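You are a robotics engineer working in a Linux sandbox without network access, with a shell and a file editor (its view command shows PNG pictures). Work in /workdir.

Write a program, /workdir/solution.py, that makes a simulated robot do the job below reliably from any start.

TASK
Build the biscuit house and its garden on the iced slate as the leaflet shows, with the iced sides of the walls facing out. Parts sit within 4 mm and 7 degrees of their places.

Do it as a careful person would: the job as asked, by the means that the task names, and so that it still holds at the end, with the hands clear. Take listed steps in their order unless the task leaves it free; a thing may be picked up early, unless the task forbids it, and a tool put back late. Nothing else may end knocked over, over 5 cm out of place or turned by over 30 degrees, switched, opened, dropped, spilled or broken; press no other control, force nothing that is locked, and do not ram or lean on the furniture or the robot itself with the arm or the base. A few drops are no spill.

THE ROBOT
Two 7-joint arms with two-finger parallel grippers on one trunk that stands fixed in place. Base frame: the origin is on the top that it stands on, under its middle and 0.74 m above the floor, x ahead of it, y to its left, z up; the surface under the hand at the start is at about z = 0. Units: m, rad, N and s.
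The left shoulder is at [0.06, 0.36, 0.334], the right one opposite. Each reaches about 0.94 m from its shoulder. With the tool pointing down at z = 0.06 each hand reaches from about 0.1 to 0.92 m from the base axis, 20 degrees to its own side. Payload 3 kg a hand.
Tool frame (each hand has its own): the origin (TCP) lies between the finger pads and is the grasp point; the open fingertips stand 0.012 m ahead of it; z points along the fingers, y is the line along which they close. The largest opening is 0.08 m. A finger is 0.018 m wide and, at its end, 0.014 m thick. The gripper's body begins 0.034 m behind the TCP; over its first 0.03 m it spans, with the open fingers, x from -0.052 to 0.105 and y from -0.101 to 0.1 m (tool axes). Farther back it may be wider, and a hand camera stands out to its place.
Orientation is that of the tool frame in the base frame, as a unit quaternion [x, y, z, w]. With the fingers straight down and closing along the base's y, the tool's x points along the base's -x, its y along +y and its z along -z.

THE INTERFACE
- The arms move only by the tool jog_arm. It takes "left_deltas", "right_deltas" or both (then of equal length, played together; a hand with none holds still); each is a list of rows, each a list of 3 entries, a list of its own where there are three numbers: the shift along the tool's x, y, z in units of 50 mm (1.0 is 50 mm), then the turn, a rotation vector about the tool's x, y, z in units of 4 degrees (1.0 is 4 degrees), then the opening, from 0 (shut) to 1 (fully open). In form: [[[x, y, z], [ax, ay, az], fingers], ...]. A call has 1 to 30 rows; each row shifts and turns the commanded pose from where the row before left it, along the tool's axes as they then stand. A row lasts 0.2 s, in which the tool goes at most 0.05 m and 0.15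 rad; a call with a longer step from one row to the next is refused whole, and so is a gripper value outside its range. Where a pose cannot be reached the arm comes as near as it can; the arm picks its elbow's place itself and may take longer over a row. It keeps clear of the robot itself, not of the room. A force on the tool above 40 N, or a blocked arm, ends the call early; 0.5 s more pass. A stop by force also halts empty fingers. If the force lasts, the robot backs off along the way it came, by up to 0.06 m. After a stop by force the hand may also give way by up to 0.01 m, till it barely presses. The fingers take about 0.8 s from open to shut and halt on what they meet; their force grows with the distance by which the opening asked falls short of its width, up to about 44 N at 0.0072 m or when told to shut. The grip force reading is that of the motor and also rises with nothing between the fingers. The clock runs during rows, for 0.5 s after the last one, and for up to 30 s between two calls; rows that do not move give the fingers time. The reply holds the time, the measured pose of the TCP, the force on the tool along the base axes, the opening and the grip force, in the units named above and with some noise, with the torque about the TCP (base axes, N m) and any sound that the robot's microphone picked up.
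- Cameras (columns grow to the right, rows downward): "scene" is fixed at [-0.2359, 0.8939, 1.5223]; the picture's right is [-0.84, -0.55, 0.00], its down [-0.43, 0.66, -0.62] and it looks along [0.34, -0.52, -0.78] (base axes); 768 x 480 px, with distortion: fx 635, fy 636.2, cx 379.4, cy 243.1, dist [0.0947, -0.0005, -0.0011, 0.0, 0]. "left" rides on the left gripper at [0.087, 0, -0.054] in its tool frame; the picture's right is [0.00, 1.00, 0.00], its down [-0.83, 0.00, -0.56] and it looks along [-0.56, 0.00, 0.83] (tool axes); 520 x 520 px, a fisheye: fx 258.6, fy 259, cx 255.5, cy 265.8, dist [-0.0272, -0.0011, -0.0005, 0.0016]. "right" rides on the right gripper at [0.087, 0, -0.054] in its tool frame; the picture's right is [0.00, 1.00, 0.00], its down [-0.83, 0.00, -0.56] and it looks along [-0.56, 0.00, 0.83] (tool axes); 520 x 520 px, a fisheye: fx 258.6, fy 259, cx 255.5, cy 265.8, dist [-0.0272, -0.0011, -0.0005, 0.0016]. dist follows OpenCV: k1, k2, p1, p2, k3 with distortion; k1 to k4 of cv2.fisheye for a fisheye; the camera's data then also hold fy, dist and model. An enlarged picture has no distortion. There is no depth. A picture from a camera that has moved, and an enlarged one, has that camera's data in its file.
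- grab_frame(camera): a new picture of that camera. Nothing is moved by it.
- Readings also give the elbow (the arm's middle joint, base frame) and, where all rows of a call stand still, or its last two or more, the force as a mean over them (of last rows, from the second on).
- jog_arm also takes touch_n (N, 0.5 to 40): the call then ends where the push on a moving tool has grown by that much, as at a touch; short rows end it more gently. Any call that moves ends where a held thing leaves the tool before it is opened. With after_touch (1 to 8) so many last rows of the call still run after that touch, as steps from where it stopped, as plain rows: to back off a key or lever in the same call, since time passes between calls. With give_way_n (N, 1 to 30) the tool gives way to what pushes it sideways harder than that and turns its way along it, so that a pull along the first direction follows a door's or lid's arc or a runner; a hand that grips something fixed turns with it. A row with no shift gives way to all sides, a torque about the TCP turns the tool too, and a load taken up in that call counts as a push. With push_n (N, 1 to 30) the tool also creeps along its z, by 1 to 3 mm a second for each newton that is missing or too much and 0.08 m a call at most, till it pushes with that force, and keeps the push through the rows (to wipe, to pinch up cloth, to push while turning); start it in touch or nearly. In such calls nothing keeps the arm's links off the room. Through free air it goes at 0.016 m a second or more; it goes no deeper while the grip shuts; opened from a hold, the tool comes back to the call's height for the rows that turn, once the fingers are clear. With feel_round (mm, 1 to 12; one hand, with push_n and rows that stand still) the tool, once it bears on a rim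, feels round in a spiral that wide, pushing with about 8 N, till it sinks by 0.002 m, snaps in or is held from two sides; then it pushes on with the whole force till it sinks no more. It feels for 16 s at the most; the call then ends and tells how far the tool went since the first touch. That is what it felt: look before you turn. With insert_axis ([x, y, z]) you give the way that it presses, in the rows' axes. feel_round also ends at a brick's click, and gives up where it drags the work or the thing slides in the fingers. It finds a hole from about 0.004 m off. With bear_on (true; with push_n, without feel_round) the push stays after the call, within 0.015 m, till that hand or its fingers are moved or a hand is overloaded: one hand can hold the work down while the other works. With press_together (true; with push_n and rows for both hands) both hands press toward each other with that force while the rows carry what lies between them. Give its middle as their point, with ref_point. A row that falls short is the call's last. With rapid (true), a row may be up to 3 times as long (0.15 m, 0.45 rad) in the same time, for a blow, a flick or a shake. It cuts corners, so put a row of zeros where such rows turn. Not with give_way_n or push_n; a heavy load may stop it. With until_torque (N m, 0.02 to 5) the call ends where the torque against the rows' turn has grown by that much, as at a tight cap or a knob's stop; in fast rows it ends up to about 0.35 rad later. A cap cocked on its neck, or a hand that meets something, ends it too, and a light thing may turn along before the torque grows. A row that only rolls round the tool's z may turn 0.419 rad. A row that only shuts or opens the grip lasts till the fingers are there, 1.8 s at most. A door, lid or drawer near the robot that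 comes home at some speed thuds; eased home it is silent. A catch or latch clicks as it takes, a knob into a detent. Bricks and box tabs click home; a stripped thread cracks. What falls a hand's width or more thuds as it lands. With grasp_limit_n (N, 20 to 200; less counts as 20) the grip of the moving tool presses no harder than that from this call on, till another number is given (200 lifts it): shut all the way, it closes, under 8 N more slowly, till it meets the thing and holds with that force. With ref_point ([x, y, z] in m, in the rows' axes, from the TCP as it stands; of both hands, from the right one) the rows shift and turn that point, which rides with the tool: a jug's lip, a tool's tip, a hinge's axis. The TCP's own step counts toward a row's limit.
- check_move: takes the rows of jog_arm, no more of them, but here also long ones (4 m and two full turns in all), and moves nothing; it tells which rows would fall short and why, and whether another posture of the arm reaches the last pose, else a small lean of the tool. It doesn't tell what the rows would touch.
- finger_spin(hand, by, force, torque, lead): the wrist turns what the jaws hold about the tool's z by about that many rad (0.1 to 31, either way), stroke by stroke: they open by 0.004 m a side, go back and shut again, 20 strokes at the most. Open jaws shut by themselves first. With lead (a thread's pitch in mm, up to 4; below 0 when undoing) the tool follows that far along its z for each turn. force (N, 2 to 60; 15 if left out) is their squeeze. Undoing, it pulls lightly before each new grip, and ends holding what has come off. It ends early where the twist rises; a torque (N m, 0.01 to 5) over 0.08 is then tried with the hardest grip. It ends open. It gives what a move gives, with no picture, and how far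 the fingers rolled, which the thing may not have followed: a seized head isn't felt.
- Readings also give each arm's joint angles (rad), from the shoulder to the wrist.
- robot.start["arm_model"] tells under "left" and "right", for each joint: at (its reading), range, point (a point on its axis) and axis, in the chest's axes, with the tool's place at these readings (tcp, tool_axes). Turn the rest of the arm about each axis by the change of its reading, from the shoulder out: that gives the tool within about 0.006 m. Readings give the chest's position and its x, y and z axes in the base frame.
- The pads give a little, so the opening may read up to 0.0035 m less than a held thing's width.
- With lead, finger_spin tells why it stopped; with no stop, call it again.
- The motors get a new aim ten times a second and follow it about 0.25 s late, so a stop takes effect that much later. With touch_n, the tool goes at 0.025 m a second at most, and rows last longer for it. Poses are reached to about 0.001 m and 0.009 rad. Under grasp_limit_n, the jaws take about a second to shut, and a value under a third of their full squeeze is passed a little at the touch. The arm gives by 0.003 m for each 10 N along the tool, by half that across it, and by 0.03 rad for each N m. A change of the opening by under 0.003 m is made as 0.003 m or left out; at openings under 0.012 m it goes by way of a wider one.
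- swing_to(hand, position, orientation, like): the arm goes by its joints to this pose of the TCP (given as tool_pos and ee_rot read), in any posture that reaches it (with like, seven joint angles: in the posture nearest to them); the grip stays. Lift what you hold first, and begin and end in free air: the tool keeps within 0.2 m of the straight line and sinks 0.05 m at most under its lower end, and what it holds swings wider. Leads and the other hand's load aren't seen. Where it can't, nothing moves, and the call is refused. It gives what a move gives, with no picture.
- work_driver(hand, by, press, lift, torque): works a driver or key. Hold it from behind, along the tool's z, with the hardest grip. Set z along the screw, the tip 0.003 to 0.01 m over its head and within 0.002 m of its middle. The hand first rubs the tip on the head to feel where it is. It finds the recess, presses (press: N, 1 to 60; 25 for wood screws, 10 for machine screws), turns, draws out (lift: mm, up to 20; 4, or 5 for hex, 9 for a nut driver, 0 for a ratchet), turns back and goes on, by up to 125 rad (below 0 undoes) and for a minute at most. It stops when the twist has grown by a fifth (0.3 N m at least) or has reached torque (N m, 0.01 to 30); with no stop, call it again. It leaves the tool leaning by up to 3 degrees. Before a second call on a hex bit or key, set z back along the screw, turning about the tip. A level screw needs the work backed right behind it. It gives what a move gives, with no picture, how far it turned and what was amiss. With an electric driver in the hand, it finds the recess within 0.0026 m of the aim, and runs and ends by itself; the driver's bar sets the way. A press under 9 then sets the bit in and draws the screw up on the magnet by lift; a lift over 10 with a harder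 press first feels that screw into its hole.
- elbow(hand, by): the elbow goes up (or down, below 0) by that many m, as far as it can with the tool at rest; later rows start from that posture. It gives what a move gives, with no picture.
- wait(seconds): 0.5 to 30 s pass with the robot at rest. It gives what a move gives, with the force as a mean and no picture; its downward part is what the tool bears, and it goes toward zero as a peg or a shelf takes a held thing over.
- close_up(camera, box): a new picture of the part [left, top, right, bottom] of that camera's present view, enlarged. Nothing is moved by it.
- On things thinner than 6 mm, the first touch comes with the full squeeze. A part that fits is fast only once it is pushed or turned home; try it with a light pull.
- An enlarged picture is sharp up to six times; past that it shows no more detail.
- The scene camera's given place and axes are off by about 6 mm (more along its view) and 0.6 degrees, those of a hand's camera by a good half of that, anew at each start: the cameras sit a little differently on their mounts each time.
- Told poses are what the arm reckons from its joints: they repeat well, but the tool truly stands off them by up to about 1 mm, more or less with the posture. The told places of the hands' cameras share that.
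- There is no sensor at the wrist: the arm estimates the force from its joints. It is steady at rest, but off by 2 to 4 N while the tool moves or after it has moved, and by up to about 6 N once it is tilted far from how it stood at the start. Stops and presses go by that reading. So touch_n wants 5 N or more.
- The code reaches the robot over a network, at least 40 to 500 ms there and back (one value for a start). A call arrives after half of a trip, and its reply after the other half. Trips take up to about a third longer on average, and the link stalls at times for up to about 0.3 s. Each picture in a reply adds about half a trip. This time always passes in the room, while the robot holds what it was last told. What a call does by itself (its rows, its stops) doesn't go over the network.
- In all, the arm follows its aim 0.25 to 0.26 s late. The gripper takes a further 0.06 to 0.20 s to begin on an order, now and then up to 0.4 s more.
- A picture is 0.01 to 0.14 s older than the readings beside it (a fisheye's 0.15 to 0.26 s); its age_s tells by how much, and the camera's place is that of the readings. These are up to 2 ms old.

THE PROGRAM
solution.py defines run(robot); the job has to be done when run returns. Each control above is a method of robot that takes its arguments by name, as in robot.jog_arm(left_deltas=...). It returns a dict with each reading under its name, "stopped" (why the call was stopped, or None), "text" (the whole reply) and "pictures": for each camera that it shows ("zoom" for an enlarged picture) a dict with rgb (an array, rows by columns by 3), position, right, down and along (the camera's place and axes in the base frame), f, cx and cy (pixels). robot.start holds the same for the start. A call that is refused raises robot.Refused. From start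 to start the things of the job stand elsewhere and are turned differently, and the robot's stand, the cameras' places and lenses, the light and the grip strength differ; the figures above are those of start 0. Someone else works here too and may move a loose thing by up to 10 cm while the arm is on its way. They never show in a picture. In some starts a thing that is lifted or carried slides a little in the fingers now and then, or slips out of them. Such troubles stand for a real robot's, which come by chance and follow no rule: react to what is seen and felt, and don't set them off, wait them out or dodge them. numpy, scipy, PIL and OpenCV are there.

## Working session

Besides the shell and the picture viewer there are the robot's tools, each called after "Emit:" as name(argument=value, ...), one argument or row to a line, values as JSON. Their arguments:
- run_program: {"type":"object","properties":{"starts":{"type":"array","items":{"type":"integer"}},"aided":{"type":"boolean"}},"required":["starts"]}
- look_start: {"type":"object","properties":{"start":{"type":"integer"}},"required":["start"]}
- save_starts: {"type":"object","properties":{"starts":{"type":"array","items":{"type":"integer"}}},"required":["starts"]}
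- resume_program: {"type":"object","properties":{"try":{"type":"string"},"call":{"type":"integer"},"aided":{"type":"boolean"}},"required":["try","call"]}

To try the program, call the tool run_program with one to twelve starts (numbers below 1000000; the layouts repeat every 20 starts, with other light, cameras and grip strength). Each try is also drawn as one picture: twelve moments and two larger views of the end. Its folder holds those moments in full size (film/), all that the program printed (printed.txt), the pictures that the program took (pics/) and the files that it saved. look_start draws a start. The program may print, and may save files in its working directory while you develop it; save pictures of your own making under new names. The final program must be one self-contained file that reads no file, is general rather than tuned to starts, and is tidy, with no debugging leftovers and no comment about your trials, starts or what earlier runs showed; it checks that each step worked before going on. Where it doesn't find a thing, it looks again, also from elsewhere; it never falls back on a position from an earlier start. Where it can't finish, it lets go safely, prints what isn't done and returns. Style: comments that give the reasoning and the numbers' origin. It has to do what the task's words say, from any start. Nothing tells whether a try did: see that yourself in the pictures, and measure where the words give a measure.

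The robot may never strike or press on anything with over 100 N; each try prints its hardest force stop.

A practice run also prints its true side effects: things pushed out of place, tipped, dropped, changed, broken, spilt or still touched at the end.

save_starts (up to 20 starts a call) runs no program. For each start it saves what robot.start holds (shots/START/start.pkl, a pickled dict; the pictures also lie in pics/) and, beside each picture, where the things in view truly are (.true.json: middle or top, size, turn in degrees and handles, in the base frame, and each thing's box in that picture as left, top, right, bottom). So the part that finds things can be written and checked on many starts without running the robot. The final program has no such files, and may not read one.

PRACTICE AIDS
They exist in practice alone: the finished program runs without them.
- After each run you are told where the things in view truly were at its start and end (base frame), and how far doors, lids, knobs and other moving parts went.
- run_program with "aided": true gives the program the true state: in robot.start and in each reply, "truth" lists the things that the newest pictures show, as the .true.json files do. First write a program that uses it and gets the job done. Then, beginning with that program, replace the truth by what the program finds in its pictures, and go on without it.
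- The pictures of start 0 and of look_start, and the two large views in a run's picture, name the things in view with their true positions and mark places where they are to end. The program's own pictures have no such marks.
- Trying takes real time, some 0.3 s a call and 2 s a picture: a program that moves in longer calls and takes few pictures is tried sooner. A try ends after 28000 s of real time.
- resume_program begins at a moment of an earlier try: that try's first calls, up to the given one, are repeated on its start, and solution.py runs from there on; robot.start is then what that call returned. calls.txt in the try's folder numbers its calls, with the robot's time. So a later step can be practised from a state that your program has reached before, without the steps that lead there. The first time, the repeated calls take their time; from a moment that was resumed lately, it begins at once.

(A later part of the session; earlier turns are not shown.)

```bash
cd /workdir; cat src/a_head.py src/b_shapes.py
```

```text
"""Builds the biscuit house and its garden on the iced slate, in the leaflet's order.

The hand cameras are first calibrated on the slate. Every part is then found by its colour,
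measured by fitting its outline, taken with a grasp that suits both its rack and its place,
measured again in the fingers together with the slate, and lowered under a force guard.
Lengths are in m, angles in rad, poses are 4x4 matrices in the base frame.
"""
import functools
import heapq
import itertools
import math
from math import pi, radians

import cv2
import numpy as np
from numpy.linalg import inv, norm
from scipy.ndimage import maximum_filter1d
from scipy.optimize import least_squares
from scipy.spatial.transform import Rotation

HANDS = ("left", "right")
OTHER = {"left": "right", "right": "left"}
X, Y, Z = np.eye(3)


class Trouble(Exception):
    """A step did not work; the caller looks again and retries, or gives the part up."""


def note(*words):
    pass


keep = show = note


# ---------------------------------------------------------------- poses

def shift(x=0.0, y=0.0, z=0.0):
    T = np.eye(4)
    T[:3, 3] = x, y, z
    return T


def turn(rotvec):
    T = np.eye(4)
    T[:3, :3] = Rotation.from_rotvec(rotvec).as_matrix()
    return T


def planar(x, y, z, yaw=0.0):
    return shift(x, y, z) @ turn(yaw * Z)


def raised(pose, height):
    return shift(z=height) @ pose


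def apply(T, points):
    return np.asarray(points, float) @ T[:3, :3].T + T[:3, 3]


def rotvec_of(T):
    return Rotation.from_matrix(T[:3, :3]).as_rotvec()


def yaw_of(T):
    return math.atan2(T[1, 0], T[0, 0])


def unit(v):
    return v / (norm(v, axis=-1, keepdims=True) + 1e-12)


def level(heading):
    return np.array([math.cos(heading), math.sin(heading), 0.0])


def tool_down(heading, lean=0.0):
    """Fingers down, the camera looking along `heading`; a lean above 0 tips the wrist that way."""
    return turn(heading * Z) @ turn((pi + lean) * Y)


def nudge(six):
    """The pose for a shift (first three numbers) and a rotation vector (last three)."""
    return shift(*six[:3]) @ turn(six[3:])


def blend(A, B, share):
    """The pose that lies so far on the straight way from A to B."""
    T = A @ turn(share * rotvec_of(inv(A) @ B))
    T[:3, 3] += share * (B[:3, 3] - A[:3, 3])
    return T


def apart(A, B):
    """Distance and angle between two poses."""
    return norm(A[:3, 3] - B[:3, 3]), norm(rotvec_of(inv(A) @ B))


def is_within(errors, limits):
    return all(error < limit for error, limit in zip(errors, limits))


# ---------------------------------------------------------------- solids, for clearance and sight

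class Solids:
    """Boxes and upright cylinders: a pose, half sizes and a flag for round ones each."""

    def __init__(self, poses=(), halves=(), rounds=()):
        self.poses = np.reshape(poses, (-1, 4, 4))
        self.halves = np.reshape(halves, (-1, 3))
        self.rounds = np.array(rounds, bool)

    def __add__(self, other):
        return Solids(np.r_[self.poses, other.poses], np.r_[self.halves, other.halves],
                      np.r_[self.rounds, other.rounds])

    def at(self, T):
        return Solids(T @ self.poses, self.halves, self.rounds)

    def grown(self, by):
        return Solids(self.poses, self.halves + by, self.rounds)

    def only(self, keep):
        return Solids(self.poses[keep], self.halves[keep], self.rounds[keep])

    def near(self, point, reach):
        return self.only(self.distances(point[None])[:, 0] < reach)

    def beyond(self, point, reach):
        return self.only(self.distances(point[None])[:, 0] >= reach)

    def above(self, height):
        """The solids that reach higher than this."""
        return self.only(self.poses[:, 2, 3] + (np.abs(self.poses[:, 2, :3]) * self.halves).sum(1) > height)

    def _local(self, points):
        return (points - self.poses[:, None, :3, 3]) @ self.poses[:, :3, :3]

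    def distances(self, points):
        """Signed distance of every point (columns) from every solid (rows)."""
        local = np.abs(self._local(points))
        local[self.rounds, :, 0] = np.hypot(local[self.rounds, :, 0], local[self.rounds, :, 1])
        local[self.rounds, :, 1] = 0
        over = local - self.halves[:, None]
        x, y, z = over[..., 0], over[..., 1], over[..., 2]
        out = np.sqrt(np.maximum(x, 0) ** 2 + np.maximum(y, 0) ** 2 + np.maximum(z, 0) ** 2)
        return out + np.minimum(np.maximum(np.maximum(x, y), z), 0)

    def distance(self, points):
        flat = np.reshape(points, (-1, 3))
        return self.distances(flat).min(0, initial=1.0).reshape(np.shape(points)[:-1])

    def hide(self, eye, points, grow=0.001):
        """Which points are hidden from the eye (slab test; the last 2 mm of a ray don't count)."""
        start = self._local(eye[None])
        step = self._local(points - 0.002 * unit(points - eye)) - start + 1e-12
        half = self.halves[:, None] + grow
        a, b = (-half - start) / step, (half - start) / step
        enter, leave = np.minimum(a, b).max(2), np.maximum(a, b).min(2)
        return ((enter < leave) & (enter < 1) & (leave > 0)).any(0)

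    def skin(self, spacing):
        """Points all over the solids' faces."""
        out = []
        for T, half, is_round in zip(self.poses, self.halves, self.rounds):
            axes = [np.linspace(-1, 1, int(2 * h / spacing) + 2) for h in half]
            grid = np.stack(np.meshgrid(*axes), -1).reshape(-1, 3)
            grid = grid[np.abs(grid).max(1) > 0.999]
            if is_round:
                grid[:, :2] /= np.maximum(norm(grid[:, :2], axis=1, keepdims=True), 1)
            out.append(apply(T, grid * half))
        return np.concatenate(out)


def box(x, y, z, is_round=False):
    """A box from its ranges; a single number r stands for -r to r."""
    spans = np.array([(-s, s) if np.isscalar(s) else sorted(s) for s in (x, y, z)], float)
    return Solids([shift(*spans.mean(1))], [np.diff(spans)[:, 0] / 2], [is_round])


def post(radius, z):
    return box(radius, radius, z, True)


def union(solids):
    return sum(solids, Solids())


# The hand in its tool frame, measured on one hand with the other's camera. It lies within the
# robot's data (body from 0.034 behind the TCP, x -0.052 to 0.105, y +-0.101).
PALM = box(0.024, 0.101, (-0.034, -0.055)) + box(0.031, 0.102, (-0.055, -0.100))
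HAND_BODY = union([
    PALM,
    box((-0.053, -0.024), 0.019, (-0.042, -0.084)),                             # box on its back
    box((0.074, 0.110), 0.016, (-0.046, -0.084)),                               # camera
    box((0.030, 0.075), 0.010, (-0.066, -0.100)),                               # camera stalk
    box(0.046, 0.095, (-0.100, -0.150))])                                       # flange
PAD_MIDDLE, PAD_END = 0.0035, 0.012     # the pads run from -0.005 to 0.012 along the tool
MAX_GAP = 0.08


def fingers(gap):
    """Both fingers: a pad 16 mm thick, then a shank that slants outwards."""
    steps = [(0.009, 0.0, 0.016, (-0.005, PAD_END)), (0.010, 0.008, 0.022, (-0.014, -0.005)),
             (0.011, 0.011, 0.027, (-0.034, -0.014))]
    return union(box(x, (side * (gap / 2 + a), side * (gap / 2 + b)), z)
                 for side in (1, -1) for x, a, b, z in steps)


@functools.cache
def finger_skin(gap, spacing=0.004):
    return fingers(gap).skin(spacing)


BODY_SKIN = HAND_BODY.skin(0.009)
COARSE_BODY_SKIN = HAND_BODY.skin(0.035)


# ---------------------------------------------------------------- the parts

class Mesh:
    """Lofts (stacks of anticlockwise rings) with points along their edges, to predict outlines."""

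    def __init__(self, lofts, spacing=0.002):
        self.faces = []
        for rings in map(np.array, lofts):
            self.faces += [rings[0][::-1], rings[-1]]
            for low, high in zip(rings, rings[1:]):
                self.faces += [np.array([low[i - 1], low[i], high[i], high[i - 1]])
                               for i in range(len(low))]
        edges = {}
        for face in self.faces:
            normal = unit(np.cross(face, np.roll(face, -1, 0)).sum(0))
            for a, b in zip(face, np.roll(face, -1, 0)):
                edges.setdefault(tuple(sorted([tuple(a), tuple(b)])), []).append(normal)
        rows = []
        for (a, b), normals in edges.items():
            a, b = np.array(a), np.array(b)
            n = max(1, round(norm(b - a) / spacing))
            rows += [[a + (b - a) * (i + 0.5) / n, unit(b - a), *normals] for i in range(n)]
        self.points, self.tangents, self.normals_a, self.normals_b = np.swapaxes(rows, 0, 1)


def lathe(profile, section=(1.0,) * 24):
    """Rings for (radius, height) pairs; `section` scales the radius round the circle."""
    angles = np.arange(len(section)) * 2 * pi / len(section)
    ring = np.c_[np.cos(angles) * section, np.sin(angles) * section, 0 * angles]
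    return [r * ring + z * Z for r, z in profile]


def slab(right_half, thickness):
    """An upright biscuit from the right half of its outline (x, z)."""
    outline = list(right_half) + [(-x, z) for x, z in reversed(right_half) if x > 0]
    return [[(x, y, z) for x, z in outline] for y in (thickness / 2, -thickness / 2)]


class Kind:
    """What is known of one sort of part. Its frame has the origin under its middle and z up;
    the icing of a wall or gable is on its -y side.

    grips: (heading, point between the pads, width there, cost). turns: the angles about its z that
    leave it looking the same. leans: those of the tool, in degrees, that suit it. rack: what holds
    it on its board, so high above that as `rest` says; a part without one may lie about anywhere.
    """

    def __init__(self, name, colours, lofts, solids, grips, turns, leans, rack=None, rest=0.0):
        self.name, self.colours, self.mesh, self.solids = name, colours, Mesh(lofts), solids
        self.grips, self.turns, self.leans = grips, turns, np.radians(leans)
        self.is_loose, self.is_round = rack is None, len(turns) > 6
        self.is_fragile = name in ("wafer roll", "meringue tip")
        self.rack, self.rest = rack or Solids(), rest
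        self.skin = solids.skin(0.012)
        self.middle = (self.mesh.points.max(0) + self.mesh.points.min(0)) / 2
        self.radius = norm(self.mesh.points - self.middle, axis=1).max()
        # It is looked for near its top, where neighbours hide least of it.
        self.slice = 0.008 if self.is_loose else 0.8 * self.mesh.points[:, 2].max()


def around(n):
    return np.arange(n) * 2 * pi / n


def grips(headings, height, width, x=0.0, cost=0.0):
    return [(h, np.array([x, 0.0, height]), width, cost + 10 * abs(x)) for h in headings]


def rails(half_length):
    return box(half_length, 0.009, (0, 0.008))


# All sizes below were read off close-ups from several sides, to about 0.3 mm.
ROOF_PITCH = radians(35)
GABLE_OUTLINE = [(0.050, 0), (0.050, 0.036), (0.065, 0.0445), (0.0695, 0.051), (0.0655, 0.0545),
                 (0.0605, 0.048), (0.003, 0.088)]
GABLE_SOLIDS = union([box(0.050, 0.003, (0, 0.055)), box(0.0695, 0.003, (0.040, 0.0545))] + [
    box((0, side * 0.069), 0.003, (-0.030, 0)).at(shift(z=0.089) @ turn(side * ROOF_PITCH * Y))
    for side in (1, -1)])
FENCE_OUTLINE = [(0.025, 0)] + [(0.025 - 0.00625 * i, 0.032 if i % 2 else 0.027) for i in range(5)]
STAR_SECTION = (1.0, 0.925, 0.832, 0.795, 0.832, 0.925) * 6     # every 10 degrees, a point on +x
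STAR_THICKNESS = 0.011
ALONG_X = turn(pi / 2 * Y)
WIDE_LEANS, SMALL_LEANS = range(-30, 60, 10), range(-30, 40, 10)


def gable(name):
    return Kind(name, "biscuit", [slab(GABLE_OUTLINE, 0.006)], GABLE_SOLIDS,
                grips(around(2), 0.078, 0.006), [0.0], SMALL_LEANS, rails(0.03))


def star(name, radius):
    # It is best taken across two valleys, where flat pads centre it; else it may turn in the grip.
    askew = [a for i, a in enumerate(around(24)) if i % 4]
    return Kind(name, "green", [lathe([(radius, 0), (radius, STAR_THICKNESS)], STAR_SECTION)],
                post(0.92 * radius, (0, STAR_THICKNESS)),
                grips(around(6), 0.0105, 1.73 * radius) + grips(askew, 0.0105, 1.97 * radius, cost=2.0),
                around(6), WIDE_LEANS)


DOOR_GABLE, WINDOW_GABLE = gable("door gable"), gable("round window gable")
WALL = Kind("wall", "biscuit", [slab([(0.046, 0), (0.046, 0.052)], 0.006)], box(0.046, 0.003, (0, 0.052)),
            [g for x in (0, -0.015, 0.015) for g in grips(around(2), 0.046, 0.006, x)], [0.0], SMALL_LEANS,
            rails(0.03))
ROOF = Kind("roof", "chocolate",
            [[[(0.035, -0.065, z), (0.035, 0.065, z), (-0.035, 0.065, z), (-0.035, -0.065, z)]
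              for z in (0, 0.006)]],
            box(0.035, 0.065, (0, 0.006)) + post(0.009, (0.006, 0.026)),
            grips(around(8), 0.017, 0.018), around(2), (-30, -15, 0, 15, 30),
            box(0.035, 0.065, (-0.008, 0)), rest=0.008)
# Points and tangents of the four scalloped lines of icing on a roof, which show better than its edges.
ROOF_PIPING = np.swapaxes([[(side * (x + 0.004 * math.sin(a % pi)), 0.02 * a / pi, 0.0065),
                            unit(np.array([side * 0.004 * math.cos(a % pi), 0.02 / pi, 0]))]
                           for side in (1, -1) for x in (0.016, 0.028) for a in np.arange(-23.5, 24) * pi / 8], 0, 1)
ROLL = Kind("wafer roll", "wafer",
            [[apply(shift(z=0.007) @ ALONG_X, r) for r in lathe([(0.007, -0.06), (0.007, 0.06)])]],
            post(0.007, (-0.06, 0.06)).at(shift(z=0.007) @ ALONG_X),
            [g for x in (0, -0.022, 0.022, -0.055, 0.055) for g in grips(around(2), 0.012, 0.014, x)],
            around(2), WIDE_LEANS,
            union(box(0.004, 0.013, (-0.007, 0.005)).at(shift(x)) for x in (-0.04, 0.04)), rest=0.007)
STICK = Kind("chocolate stick", "chocolate", [lathe([(0.004, 0), (0.004, 0.071), (0.003, 0.072)])],
             post(0.004, (0, 0.072)), grips(around(12), 0.058, 0.008), around(12), SMALL_LEANS,
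             post(0.011, (0, 0.015)))
STARS = [star("large star", 0.0285), star("medium star", 0.02375), star("small star", 0.019),
         star("tiny star", 0.01425)]
TIP = Kind("meringue tip", "meringue", [lathe([(0.0104, 0), (0.0104, 0.0165), (0.001, 0.033)])],
           post(0.010, (0, 0.020)) + post(0.006, (0.020, 0.033)),
           # Beside a board's edge the fingers may have to take it higher up, where they hold less of it.
           [g for height, cost in ((0.0105, 0.0), (0.015, 0.7), (0.020, 2.5)) for between in (0, 1)
            for g in grips(around(16) + between * pi / 16, height, 0.020, cost=cost + 0.3 * between)],
           around(16), WIDE_LEANS)
SNOWMAN = Kind("snowman", "sugar red chocolate",
               [lathe([(0.0135, 0), (0.0135, 0.018), (0.011, 0.023), (0.010, 0.026), (0.010, 0.0365),
                       (0.0078, 0.040), (0.007, 0.0401), (0.006, 0.048)])],
               post(0.0135, (0, 0.024)) + post(0.010, (0.024, 0.040)) + post(0.007, (0.040, 0.048)),
               grips(around(12), 0.035, 0.020), around(12), WIDE_LEANS)
# A fence is taken by its ends, askew where room is short: across its faces the palm would meet the roof.
FENCE = Kind("fence", "wafer", [slab(FENCE_OUTLINE, 0.006)], box(0.025, 0.003, (0, 0.032)),
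             [g for a in np.radians([0, -10, 10, -20, 20]) for height in (0.0235, 0.028)
              for g in grips(around(2) + pi / 2 + a, height, 0.050, cost=5 * abs(a) + 100 * (height - 0.0235))],
             around(2), range(-30, 35, 5), rails(0.018))

# The slate's frame: origin under its middle, x along its long side, the fences on its -y side.
SLATE_HALF, SLATE_TOP = (0.130, 0.100), 0.012
ICING_HALF, ICING_TOP = (0.1253, 0.0954), 0.015
SEAT = 0.016        # the floor of the grooves and sockets
HOUSE, FLOOR_HALF, RAIL_TOP = (-0.042, 0.026), (0.0429, 0.0465), 0.025
SOCKET, SOCKET_TOP, SOCKET_BORE = (0.090, 0.030), 0.028, 0.0042
RING, RING_TOP, RING_BORE = (0.085, -0.062), 0.021, 0.0142
FENCE_SLOTS, FENCE_SLOT_HALF, FENCE_RAIL_TOP = [(-0.088, -0.080), (0.004, -0.080)], (0.0253, 0.0032), 0.023
SLATE_SOLIDS = union([box(*SLATE_HALF, (0, ICING_TOP)),
                      box(0.056, 0.059, (ICING_TOP, RAIL_TOP)).at(shift(*HOUSE)),
                      post(0.011, (ICING_TOP, SOCKET_TOP)).at(shift(*SOCKET)),
                      post(0.019, (ICING_TOP, RING_TOP)).at(shift(*RING))]
                     + [box(0.031, 0.009, (ICING_TOP, FENCE_RAIL_TOP)).at(shift(*s)) for s in FENCE_SLOTS])
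BOARD_HALF, BOARD_TOP = (0.140, 0.130), 0.010


HOVER = 0.012       # a held part is measured so far above the mouth of its place
STICK_TOP = SEAT + 0.072


class Place:
    """Where a part belongs on the slate, and its way there: it is measured at the first pose,
    lined up 3 mm over the mouth, which lies `depth` above its seat, and let go `drop` above that."""

    def __init__(self, kind, pose, depth, drop=0.0):
        self.kind, self.pose = kind, pose
        self.part, self.is_done = None, False       # what sits there, and whether it sits well enough
        self.way = [raised(pose, height) for height in (depth + HOVER, depth + 0.003, drop)]
        self.is_slot = abs(pose[2, 3] - SEAT) < 1e-6
        self.is_in_tree = math.dist(pose[:2, 3], SOCKET) < 1e-6
        self.failures = []      # the arms and grasps with which it could not be filled
        self.mendings = self.drags = 0


def wall_place(house, side):
    # A wall has only 0.5 mm of play between the gables, whose edges are 60 mm high there. So it
    # goes down between them askew, which leaves 3 mm, and is straightened over its groove.
    place = Place(WALL, house @ planar(side * 0.0466, 0, 0, side * pi / 2), RAIL_TOP - SEAT)
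    askew = house @ planar(side * 0.028, 0, 0, side * pi / 2 + radians(23))
    place.way[:1] = [raised(askew, 0.095), raised(askew, 0.020)]
    return place


def roof_place(house, side):
    # A roof's lower edge rests in the corner of the gables' hooks, which are 8 mm high. It comes
    # down 3 mm uphill of them, and is let go 1 mm from them and 1 mm above the gables.
    slope = house @ shift(side * 0.0605, 0, 0.048) @ turn(side * ROOF_PITCH * Y)
    place = Place(ROOF, slope @ shift(-side * 0.035), 0)
    place.way = [place.pose @ shift(-side * uphill, 0, above)
                 for uphill, above in ((0.003, 0.018), (0.003, 0.004), (0.001, 0.001))]
    return place


def tree_place(kind, tier):
    # The palm, 48 mm above a held star's underside, must stay 4 mm over the stick's top:
    # the lowest stars slide down the rest by themselves.
    seat = SOCKET_TOP + tier * STAR_THICKNESS
    return Place(kind, shift(*SOCKET, seat), STICK_TOP - seat, max(0.0007, STICK_TOP - 0.044 - seat))


def leaflet():
    """The places in the order of the leaflet's steps 2 to 10 (step 1 is the slate itself)."""
    house, groove = shift(*HOUSE, SEAT), RAIL_TOP - SEAT
    return [[Place(WINDOW_GABLE, house @ planar(0, 0.0501, 0, pi), groove),
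             Place(DOOR_GABLE, house @ planar(0, -0.0501, 0), groove)],
            [wall_place(house, side) for side in (1, -1)],
            [roof_place(house, side) for side in (1, -1)],
            # The roll lies in the notch between the roofs; the fingertips must stay above them.
            [Place(ROLL, house @ planar(0, 0, 0.0888, pi / 2), 0.005, 0.0025)],
            [Place(STICK, shift(*SOCKET, SEAT), SOCKET_TOP - SEAT)],
            *([tree_place(kind, tier)] for tier, kind in enumerate(STARS + [TIP])),
            [Place(FENCE, shift(*slot, SEAT), FENCE_RAIL_TOP - SEAT) for slot in FENCE_SLOTS]
            + [Place(SNOWMAN, shift(*RING, SEAT), RING_TOP - SEAT)]]
```

```bash
cd /workdir; cat src/c_kin.py src/d_view.py src/e_arm.py
```

```text
# ---------------------------------------------------------------- the arms' kinematics

# Link vectors with all joints at zero, from robot.start["arm_model"]; the left arm counts its
# joints 1, 3, 5 and 7 the other way round.
UPPER_ARM, FOREARM, WRIST = np.array([[0.0825, 0, 0.316], [-0.0825, 0, 0.384], [-0.088, 0, 0.207]])
SENSE = {"left": np.array([-1, 1, -1, 1, -1, 1, -1.0]), "right": np.ones(7)}
# Spheres round the links: (frame, x, y, z, radius). Frames: 0 base, 1 shoulder, 2 upper arm,
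# 3 elbow, 4 forearm (from the wrist), 5 wrist.
LINK_SPHERES = np.array([
    (0, 0, 0, -0.28, 0.085), (0, -0.07, 0, -0.28, 0.08), (0, 0, 0, -0.18, 0.065), (0, 0, 0, -0.09, 0.072),
    (1, 0, 0.07, 0, 0.06), (1, 0, -0.07, 0, 0.06),
    (2, 0, 0, 0.09, 0.07), (2, 0, 0, 0.17, 0.063), (2, 0.02, 0, 0.25, 0.065),
    (3, 0, 0.055, 0, 0.058), (3, 0, -0.055, 0, 0.058),
    (4, 0, 0, -0.29, 0.062), (4, 0, 0, -0.21, 0.062), (4, 0, 0.035, -0.11, 0.06), (4, 0, -0.035, -0.11, 0.06),
    (4, 0, 0.07, 0, 0.055), (4, 0, -0.07, 0, 0.055),
    (5, 0, 0, 0, 0.056), (5, -0.088, 0, -0.02, 0.052), (5, -0.088, 0, 0.05, 0.048)])
RADII = LINK_SPHERES[:, 4]
TRUNK_LINKS, FOREARM_LINKS, WRIST_LINKS, MOVING_LINKS = slice(0, 9), slice(11, 13), slice(15, 20), slice(4, 20)
# The robot's camera mast between the arms, from pictures: its foot, a plate, its pole and its head.
MAST = union([post(0.05, (0, 0.09)), box((-0.105, 0.07), 0.024, (0.088, 0.104)), post(0.03, (0, 0.9)),
              box(0.12, 0.12, (0.82, 1.1))])


def spin(axis, angles):
    """A rotation matrix about this axis for each angle."""
    cross = np.cross(np.eye(3), axis)
    angles = np.reshape(angles, (-1, 1, 1))
    return np.eye(3) + np.sin(angles) * cross + (1 - np.cos(angles)) * (cross @ cross)


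class Kinematics:
    def __init__(self, hand, start):
        model = start["arm_model"][hand]
        self.sense = SENSE[hand]
        self.low, self.high = np.transpose(model["range"])
        self.shoulder = np.add(model["point"][0], start["chest position"])

    def frames(self, joints):
        """For one posture in each row: the links' frames as (turn, origin), then the tool's."""
        q = (np.atleast_2d(joints) * self.sense).T
        R1 = spin(Z, q[0])
        R3 = R1 @ spin(Y, q[1]) @ spin(Z, q[2])
        R4 = R3 @ spin(Y, q[3])
        R5 = R4 @ spin(Z, q[4])
        R6 = R5 @ spin(Y, q[5])
        elbow = self.shoulder + R3 @ UPPER_ARM
        wrist = elbow + R4 @ FOREARM
        return [(spin(Z, 0 * q[0]), self.shoulder), (R1, self.shoulder), (R3, self.shoulder),
                (R3, elbow), (R5, wrist), (R6, wrist), (R6 @ spin(Z, q[6]), wrist + R6 @ WRIST)]

    def forward(self, joints):
        """Tool poses and the centres of the link spheres, for one posture in each row."""
        *links, (turns, origins) = self.frames(joints)
        tools = np.tile(np.eye(4), (len(turns), 1, 1))
        tools[:, :3, :3], tools[:, :3, 3] = turns, origins
        return tools, np.stack([links[int(s[0])][0] @ s[1:4] + links[int(s[0])][1] for s in LINK_SPHERES], 1)

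    def follow(self, starts, poses):
        """The postures every 0.06 m on straight moves through these poses, one row for each start
        that gets through well clear of the joints' stops."""
        chains = starts[:, None]
        for start, end in zip(poses, poses[1:]):
            length, angle = apart(start, end)
            for share in np.linspace(0, 1, int(max(length / 0.06, angle / 0.3)) + 2)[1:]:
                joints, arrived = self.reach(chains[:, -1], blend(start, end, share))
                chains = np.concatenate([chains, joints[:, None]], 1)[arrived & (self.slack(joints) > 0.07)]
        return chains

    def reach(self, joints, T):
        """Takes these postures to a pose nearby with the least motion of the joints, as the robot's
        own moves do; also tells which of them arrive."""
        for _ in range(5):
            frames = self.frames(joints)
            R, tcp = frames[-1]
            error = np.c_[T[:3, 3] - tcp, np.cross(R, T[:3, :3], axis=-2).sum(2) / 2]
            if (np.abs(error) < 0.001).all():
                break
            # The joints turn about z and y of their frames by turns.
            axes = np.stack([frame[0][:, :, 2 - i % 2] for i, frame in enumerate(frames)], 1) * self.sense[:, None]
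            rates = np.dstack([np.cross(axes, np.stack([tcp - frame[1] for frame in frames], 1)), axes])
            step = (rates @ np.linalg.solve(np.swapaxes(rates, 1, 2) @ rates + 1e-5 * np.eye(6), error[..., None]))[..., 0]
            joints = joints + step / np.maximum(1, norm(step, axis=1, keepdims=True) / 0.25)
        return joints, np.abs(error).max(1) < 0.001

    def postures(self, T, steps=140):
        """All postures that reach T. With joint 7 sampled, the other six follow in closed form:
        the wrist's distance gives joint 4, its direction in the hand 5 and 6, the rest 1 to 3."""
        q7 = np.linspace(self.low[6], self.high[6], steps) * self.sense[6]
        R6 = T[:3, :3] @ spin(Z, -q7)
        wrist = T[:3, 3] - R6 @ WRIST - self.shoulder
        cosine = ((wrist ** 2).sum(1) - UPPER_ARM @ UPPER_ARM - FOREARM @ FOREARM) \
            / (2 * norm(UPPER_ARM) * norm(FOREARM))
        q4 = np.arccos(np.clip(cosine, -1, 1)) + math.atan2(UPPER_ARM[0], UPPER_ARM[2]) \
            - math.atan2(FOREARM[0], FOREARM[2])
        in_forearm = -(UPPER_ARM @ spin(Y, q4) + FOREARM)
        in_hand = -np.einsum("ni,nij->nj", wrist, R6)
        sine = -in_hand[:, 1] / in_forearm[:, 0]
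        solvable = (np.abs(cosine) < 1) & (np.abs(sine) < 1)
        first = np.arcsin(np.clip(sine, -1, 1))
        found = []
        for q5 in (first, np.copysign(pi, first) - first):
            q6 = np.arctan2(in_forearm[:, 0] * np.cos(q5), in_forearm[:, 2]) \
                - np.arctan2(in_hand[:, 0], in_hand[:, 2])
            q6 = (q6 + pi / 2) % (2 * pi) - pi / 2
            R3 = R6 @ spin(Y, -q6) @ spin(Z, -q5) @ spin(Y, -q4)
            for s in (1, -1):
                found.append(np.stack([np.arctan2(s * R3[:, 1, 2], s * R3[:, 0, 2]),
                                       s * np.arccos(np.clip(R3[:, 2, 2], -1, 1)),
                                       np.arctan2(s * R3[:, 2, 1], -s * R3[:, 2, 0]),
                                       q4, q5, q6, q7], 1)[solvable])
        found = np.concatenate(found) * self.sense
        return found[self.slack(found) > 0]

    def slack(self, joints):
        """How far each posture is from the nearest joint stop."""
        return np.minimum(joints - self.low, self.high - joints).min(-1)

    def self_clearance(self, tools, spheres):
        """How far hand and wrist stay from the same arm's column, upper arm and forearm."""
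        skin = COARSE_BODY_SKIN @ np.swapaxes(tools[:, :3, :3], 1, 2) + tools[:, None, :3, 3]
        return np.min([gap_between(skin, 0.0, spheres[:, TRUNK_LINKS], RADII[TRUNK_LINKS]),
                       gap_between(skin, 0.0, spheres[:, FOREARM_LINKS], RADII[FOREARM_LINKS]),
                       gap_between(spheres[:, WRIST_LINKS], RADII[WRIST_LINKS, None],
                                   spheres[:, TRUNK_LINKS], RADII[TRUNK_LINKS])], 0)


def gap_between(a, radii_a, b, radii_b):
    """The least gap between two sets of spheres, for each posture."""
    square = (a ** 2).sum(-1)[..., None] + (b ** 2).sum(-1)[..., None, :] - 2 * a @ np.swapaxes(b, -1, -2)
    return (np.sqrt(np.maximum(square, 0)) - radii_a - radii_b).min((-1, -2))


# ---------------------------------------------------------------- pictures

IMAGE_CIRCLE = 270      # px; the fisheye's picture is black beyond about 285
FISHEYE_OFFSET = (-0.4, -0.13)      # px; by this much it differs from its own enlargements

# Colours with the icing taken as white: log(R/G), log(G/B) and log(G), then the spread of each.
# They were measured on the parts and the bench under several lights, and hardly differ between those.
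COLOURS = {"biscuit": ((0.44, 0.49, -0.8), (0.06, 0.08, 0.5)),
           "wafer": ((0.22, 0.47, -0.4), (0.05, 0.05, 0.4)),
           "chocolate": ((0.28, 0.14, -1.4), (0.085, 0.095, 0.35)),
           "green": ((-0.22, 0.67, -0.7), (0.08, 0.16, 0.6)),
           "meringue": ((0.08, 0.53, -0.4), (0.04, 0.09, 0.5)),
           "sugar": ((0.02, 0.04, -0.3), (0.07, 0.06, 0.45)),
           "red": ((1.0, -0.02, -1.2), (0.3, 0.12, 0.6)),
           "board": ((0.155, 0.28, -0.5), (0.035, 0.04, 0.5)),
           "table": ((0.24, 0.33, -0.6), (0.035, 0.045, 0.5))}


class Lens:
    """A hand camera's projection: the fisheye, or the plain pinhole of an enlarged picture."""

    def __init__(self, picture):
        self.focal = np.array([picture["f"], picture.get("fy", picture["f"])])
        self.centre = np.array([picture["cx"], picture["cy"]])
        self.size = np.array(picture["rgb"].shape[1::-1])
        self.bend = None
        if picture.get("model") == "fisheye":
            self.bend = np.r_[picture["dist"][::-1], 1]
            self.centre += FISHEYE_OFFSET

    def project(self, local):
        if self.bend is None:
            return self.centre + self.focal * local[..., :2] / np.maximum(local[..., 2:], 1e-3)
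        side = norm(local[..., :2], axis=-1, keepdims=True) + 1e-12
        angle = np.arctan2(side, local[..., 2:])
        return self.centre + self.focal * local[..., :2] * angle * np.polyval(self.bend, angle ** 2) / side

    def rays(self, pixels):
        flat = (pixels - self.centre) / self.focal
        if self.bend is None:
            return unit(np.concatenate([flat, np.ones_like(flat[..., :1])], -1))
        angle = bent = norm(flat, axis=-1, keepdims=True)
        for _ in range(5):
            angle = bent / np.polyval(self.bend, angle ** 2)
        return np.concatenate([unit(flat) * np.sin(angle), np.cos(angle)], -1)

    def covers(self, pixels, margin=2):
        inside = ((pixels > margin) & (pixels < self.size - 1 - margin)).all(-1)
        return inside if self.bend is None else inside & (norm(pixels - self.centre, axis=-1) < IMAGE_CIRCLE)


def camera_pose(picture):
    T = shift(*picture["position"])
    T[:3, :3] = Rotation.from_matrix(np.c_[picture["right"], picture["down"], picture["along"]]).as_matrix()
    return T


def sample(image, pixels):
    """The image at these pixels, interpolated. (OpenCV takes 32767 points a row at most.)"""
    flat = np.float32(pixels).reshape(-1, 2)
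    rows = np.resize(flat, (len(flat) // 4096 + 1, 4096, 2))
    values = cv2.remap(image, rows, None, cv2.INTER_LINEAR, borderMode=cv2.BORDER_REPLICATE)
    return values.reshape(-1, *image.shape[2:])[:len(flat)].reshape(pixels.shape[:-1] + image.shape[2:])


class View:
    """A picture with its camera, and the robot's own bodies as they stood when it was taken."""

    def __init__(self, picture, eye, robot_bodies):
        self.rgb, self.lens, self.eye, self.robot_bodies = picture["rgb"], Lens(picture), eye, robot_bodies
        self.told = camera_pose(picture)
        self.tool = self.told @ inv(eye.mount)

    @property
    def camera(self):
        return self.told @ self.eye.correction

    @property
    def position(self):
        return self.camera[:3, 3]

    def open_pixels(self):
        """1 where the picture shows the room, 0 where the robot is in the way."""
        coarse = np.stack(np.meshgrid(*(np.arange(2.5, n, 6) for n in self.lens.size)), -1)
        rays = self.lens.rays(coarse.reshape(-1, 2)) @ self.camera[:3, :3].T
        ends = self.position + rays * np.minimum(1, self.position[2] / np.maximum(-rays[:, 2:], 1e-3))
        hidden = self.robot_bodies.hide(self.position, ends, 0.002).reshape(coarse.shape[:2])
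        return np.float32(np.kron(~hidden, np.ones((6, 6))))

    def colour_odds(self):
        """For each colour, how likely each pixel is to be of it rather than of any other."""
        smooth = cv2.GaussianBlur(np.float32(self.rgb), (0, 0), 0.7)
        r, g, b = cv2.split(np.log((smooth + 2) / self.eye.white))
        tints = cv2.merge([r - g, g - b, g])
        burnt = smooth[..., [0, 1, 1]] > 249       # there the true numbers may be any amount higher
        density = {}
        for name, (mean, spread) in COLOURS.items():
            off = (tints - np.float32(mean)) / np.float32(spread)
            off[burnt & (off < 0)] *= 0.3
            density[name] = np.exp(-0.5 * np.einsum("ijk,ijk->ij", off, off)) / np.float32(np.prod(spread))
        total = sum(density.values()) + 15      # the rest: a colour that is none of these
        yellow = density["wafer"] + density["meringue"]
        for name in ("wafer", "meringue"):      # only their red tells these two apart
            density[name] = np.where(burnt[..., 0], yellow, density[name])
        return {name: np.uint8(255 * d / total) for name, d in density.items()}

    def likeness(self, colours):
        return sum(np.float32(self.colour_odds[name]) for name in colours.split()) / 255

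    def project(self, points):
        camera = self.camera
        return self.lens.project((points - camera[:3, 3]) @ camera[:3, :3])

    def is_open(self, pixels):
        return self.lens.covers(pixels) & (sample(self.open_pixels, pixels) > 0.5)

    def pixel_size(self, point):
        """What one pixel measures at that point."""
        return norm(point - self.position) / self.lens.focal[0]

    def sees(self, points, solids=Solids()):
        return self.lens.covers(self.project(points)) & ~(self.robot_bodies + solids).hide(self.position, points)


class Eye:
    """A hand camera: where it is said to sit on the tool, and what calibration adds to that."""

    def __init__(self, picture, tool):
        self.lens, self.mount = Lens(picture), inv(tool) @ camera_pose(picture)
        self.correction = np.eye(4)
        self.white = np.ones(3, np.float32)

    def box_round(self, points, tool):
        """The square of the fisheye's picture that holds these points; 90 px is the sharpest."""
        pixels = self.lens.project(apply(inv(tool @ self.mount @ self.correction), points))
        low, high = pixels.min(0), pixels.max(0)
        half = np.clip((high - low).max() / 2 + 4, 45, self.lens.size.min() / 2)
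        middle = np.clip((low + high) / 2, half, self.lens.size - half)
        return [int(v) for v in np.r_[middle - half, middle + half]]

# ---------------------------------------------------------------- the robot's controls

ROW_SHIFT, ROW_TURN = 0.05, radians(4)      # the units of jog_arm's rows
FAST, SLOW, CREEP = 0.03, 0.004, 0.001      # m per row of 0.2 s
GUARD = 7.0         # N; the force reading wanders by up to 4 N while the arm moves
GRIP_FORCE = 20     # N; the lowest limit there is, as everything here is food
NO_LIMIT = 200      # only without a limit do the jaws go straight to the opening asked
PINCH_FORCE = 1.2   # N; enough for a fragile part of a few grams, while soft food dents from 7 N on
# By how much the opening falls short of a fragile part's width. Jaws and pads press with 2 to 3.5 N
# for each mm, and meet an opening to 0.6 mm. The last two steps are for a part that is thinner than it should be.
PINCH_STEPS = 0.0008, 0.0010, 0.0012, 0.0014, 0.0016, 0.0024, 0.0034


class Arm:
    """One arm's state and its moves. Moves are made relative to the measured pose, which takes
    out the offset of about 1 mm between the commanded pose and the reached one."""

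    def __init__(self, hand, robot, arms):
        self.hand, self.robot, self.arms = hand, robot, arms
        self.kinematics = Kinematics(hand, robot.start)
        self.side = np.sign(self.kinematics.shoulder[1])
        self.read(robot.start)
        self.eye = Eye(robot.start["pictures"][hand], self.pose)
        self.opening = min(self.gap, MAX_GAP)
        self.load = None        # the part in the fingers
        self.grasp = None       # the tool's pose in that part's frame
        self.held_gap = None    # what the fingers read when they took it

    @property
    def other(self):
        return self.arms[OTHER[self.hand]]

    def read(self, reply):
        if self.hand + "_tool_pos" in reply:
            self.pose = shift(*reply[self.hand + "_tool_pos"])
            self.pose[:3, :3] = Rotation.from_quat(reply[self.hand + "_ee_rot"]).as_matrix()
            self.joints = np.array(reply[self.hand + "_joint angles"], float)
            self.gap = float(reply[self.hand + "_finger_gap"])
            self.squeeze = float(reply[self.hand + "_finger_force"])

    def call(self, control, **arguments):
        reply = getattr(self.robot, control)(**arguments)
        for arm in self.arms.values():
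            arm.read(reply)
        for arm in self.arms.values():
            # A star that turns between the pads gets thinner, but not by half.
            if arm.load and (arm.gap < 0.5 * arm.held_gap or "left the tool" in (reply.get("stopped") or "")):
                arm.lose()
        return reply

    def lose(self):
        name, self.load = self.load.kind.name, None
        raise Trouble("the %s slipped out of the fingers" % name)

    def bodies(self, joints=None):
        """Hand and links as solids; a link's sphere becomes a cube a little smaller than it."""
        tools, spheres = self.kinematics.forward(self.joints if joints is None else joints)
        links = Solids([shift(*c) for c in spheres[0]], np.outer(0.9 * RADII, np.ones(3)), 0 * RADII)
        return (HAND_BODY + fingers(self.gap)).at(tools[0]) + links

    def rows(self, poses, pace):
        """Rows along straight pieces through these poses; a turn counts with a lever of 0.1 m."""
        rows, last = [], self.pose
        for start, end in zip([self.pose] + poses, poses):
            length, angle = apart(start, end)
            count = math.ceil(max(length / pace, angle / min(10 * pace, 0.14), 1e-6))
            for i in range(1, count + 1):
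                pose = blend(start, end, i / count)
                step, last = inv(last) @ pose, pose
                rows.append([(step[:3, 3] / ROW_SHIFT).tolist(), (rotvec_of(step) / ROW_TURN).tolist(),
                             self.opening / MAX_GAP])
        return rows

    def move(self, *poses, pace=FAST, guard=None):
        """Goes through the poses; tells whether it got to the last one without being stopped."""
        rows = self.rows(list(poses), pace)
        options = {"touch_n": guard} if guard else {}
        for first in range(0, len(rows), 30):
            reply = self.call("jog_arm", **{self.hand + "_deltas": rows[first:first + 30]}, **options)
            if reply["stopped"]:
                note("stopped", self.hand, reply["stopped"], np.round(self.pose[:3, 3] - poses[-1][:3, 3], 4))
                if "on something" in reply["stopped"]:
                    raise Trouble("the %s arm leant on something" % self.hand)
                return False
        length, angle = apart(self.pose, poses[-1])
        return length < 0.006 and angle < radians(3)

    def settle(self, pose, within=0.0004):
        """Removes what is left of the error. The joints stick and slip by about 0.3 mm, so a whole
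        correction would overshoot."""
        for _ in range(3):
            if is_within(apart(self.pose, pose), (within, radians(0.35))):
                break
            self.move(blend(self.pose, pose, 0.7), pace=SLOW)

    def feel_in(self):
        """Presses a jammed part down in a spiral of 2 mm, until it finds its slot and is home."""
        still = [[0, 0, 0], [0, 0, 0], self.opening / MAX_GAP]
        reply = self.call("jog_arm", **{self.hand + "_deltas": [still] * 2}, push_n=6, feel_round=2,
                          insert_axis=(-self.pose[2, :3]).tolist())
        note("  felt", reply["text"].splitlines()[-2:])

    def swing(self, joints):
        """Goes to a posture by the joints; gives False if the robot finds no way there."""
        pose, before = self.kinematics.forward(joints)[0][0], self.joints
        try:
            reply = self.call("swing_to", hand=self.hand, position=pose[:3, 3].tolist(), like=joints.tolist(),
                              orientation=Rotation.from_matrix(pose[:3, :3]).as_quat().tolist())
        except self.robot.Refused as refusal:
            note("refused", refusal, self.hand, self.joints, joints, self.other.joints)
            return False
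        if reply["stopped"]:
            back = np.clip(before - self.joints, -0.08, 0.08)
            self.move(self.kinematics.forward(self.joints + back)[0][0])
            raise Trouble("the %s arm was stopped on its way" % self.hand)
        return True

    def rest(self):
        """Arm and fingers still creep by up to 1 mm for half a second after a move."""
        self.call("wait", seconds=0.5)

    def set_fingers(self, opening):
        self.opening = float(np.clip(opening, 0, MAX_GAP))
        still = [[0, 0, 0], [0, 0, 0], self.opening / MAX_GAP]
        self.call("jog_arm", **{self.hand + "_deltas": [still] * 4}, grasp_limit_n=NO_LIMIT if opening else GRIP_FORCE)

    def pinch(self, width):
        """Takes a part that 20 N would crush, asking a little more each time until the pads bear on it.
        The jaws make no steps under 3 mm, so each try starts from the open hand."""
        wide = self.opening
        for short in PINCH_STEPS:
            self.set_fingers(wide)
            self.set_fingers(width - short)
            first = self.squeeze
            self.rest()
            note("  pinch", short, self.gap, first, self.squeeze)
            if self.squeeze > PINCH_FORCE:
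                break

    def open_wide(self):
        """Takes the fingers out of the middle of the camera's picture."""
        if self.opening < MAX_GAP:
            self.set_fingers(MAX_GAP)

    def snap(self, points=None):
        """A picture, enlarged to these points unless they fill most of the fisheye anyway."""
        box = None if points is None else self.eye.box_round(points, self.pose)
        if box is None or box[2] - box[0] > 360:
            picture = self.call("grab_frame", camera=self.hand)["pictures"][self.hand]
        else:
            picture = self.call("close_up", camera=self.hand, box=box)["pictures"]["zoom"]
        own_hand = (PALM + fingers(self.gap)).at(self.pose)
        return View(picture, self.eye, own_hand + self.bodies().beyond(self.pose[:3, 3], 0.25) + MAST
                    + self.other.bodies())
```

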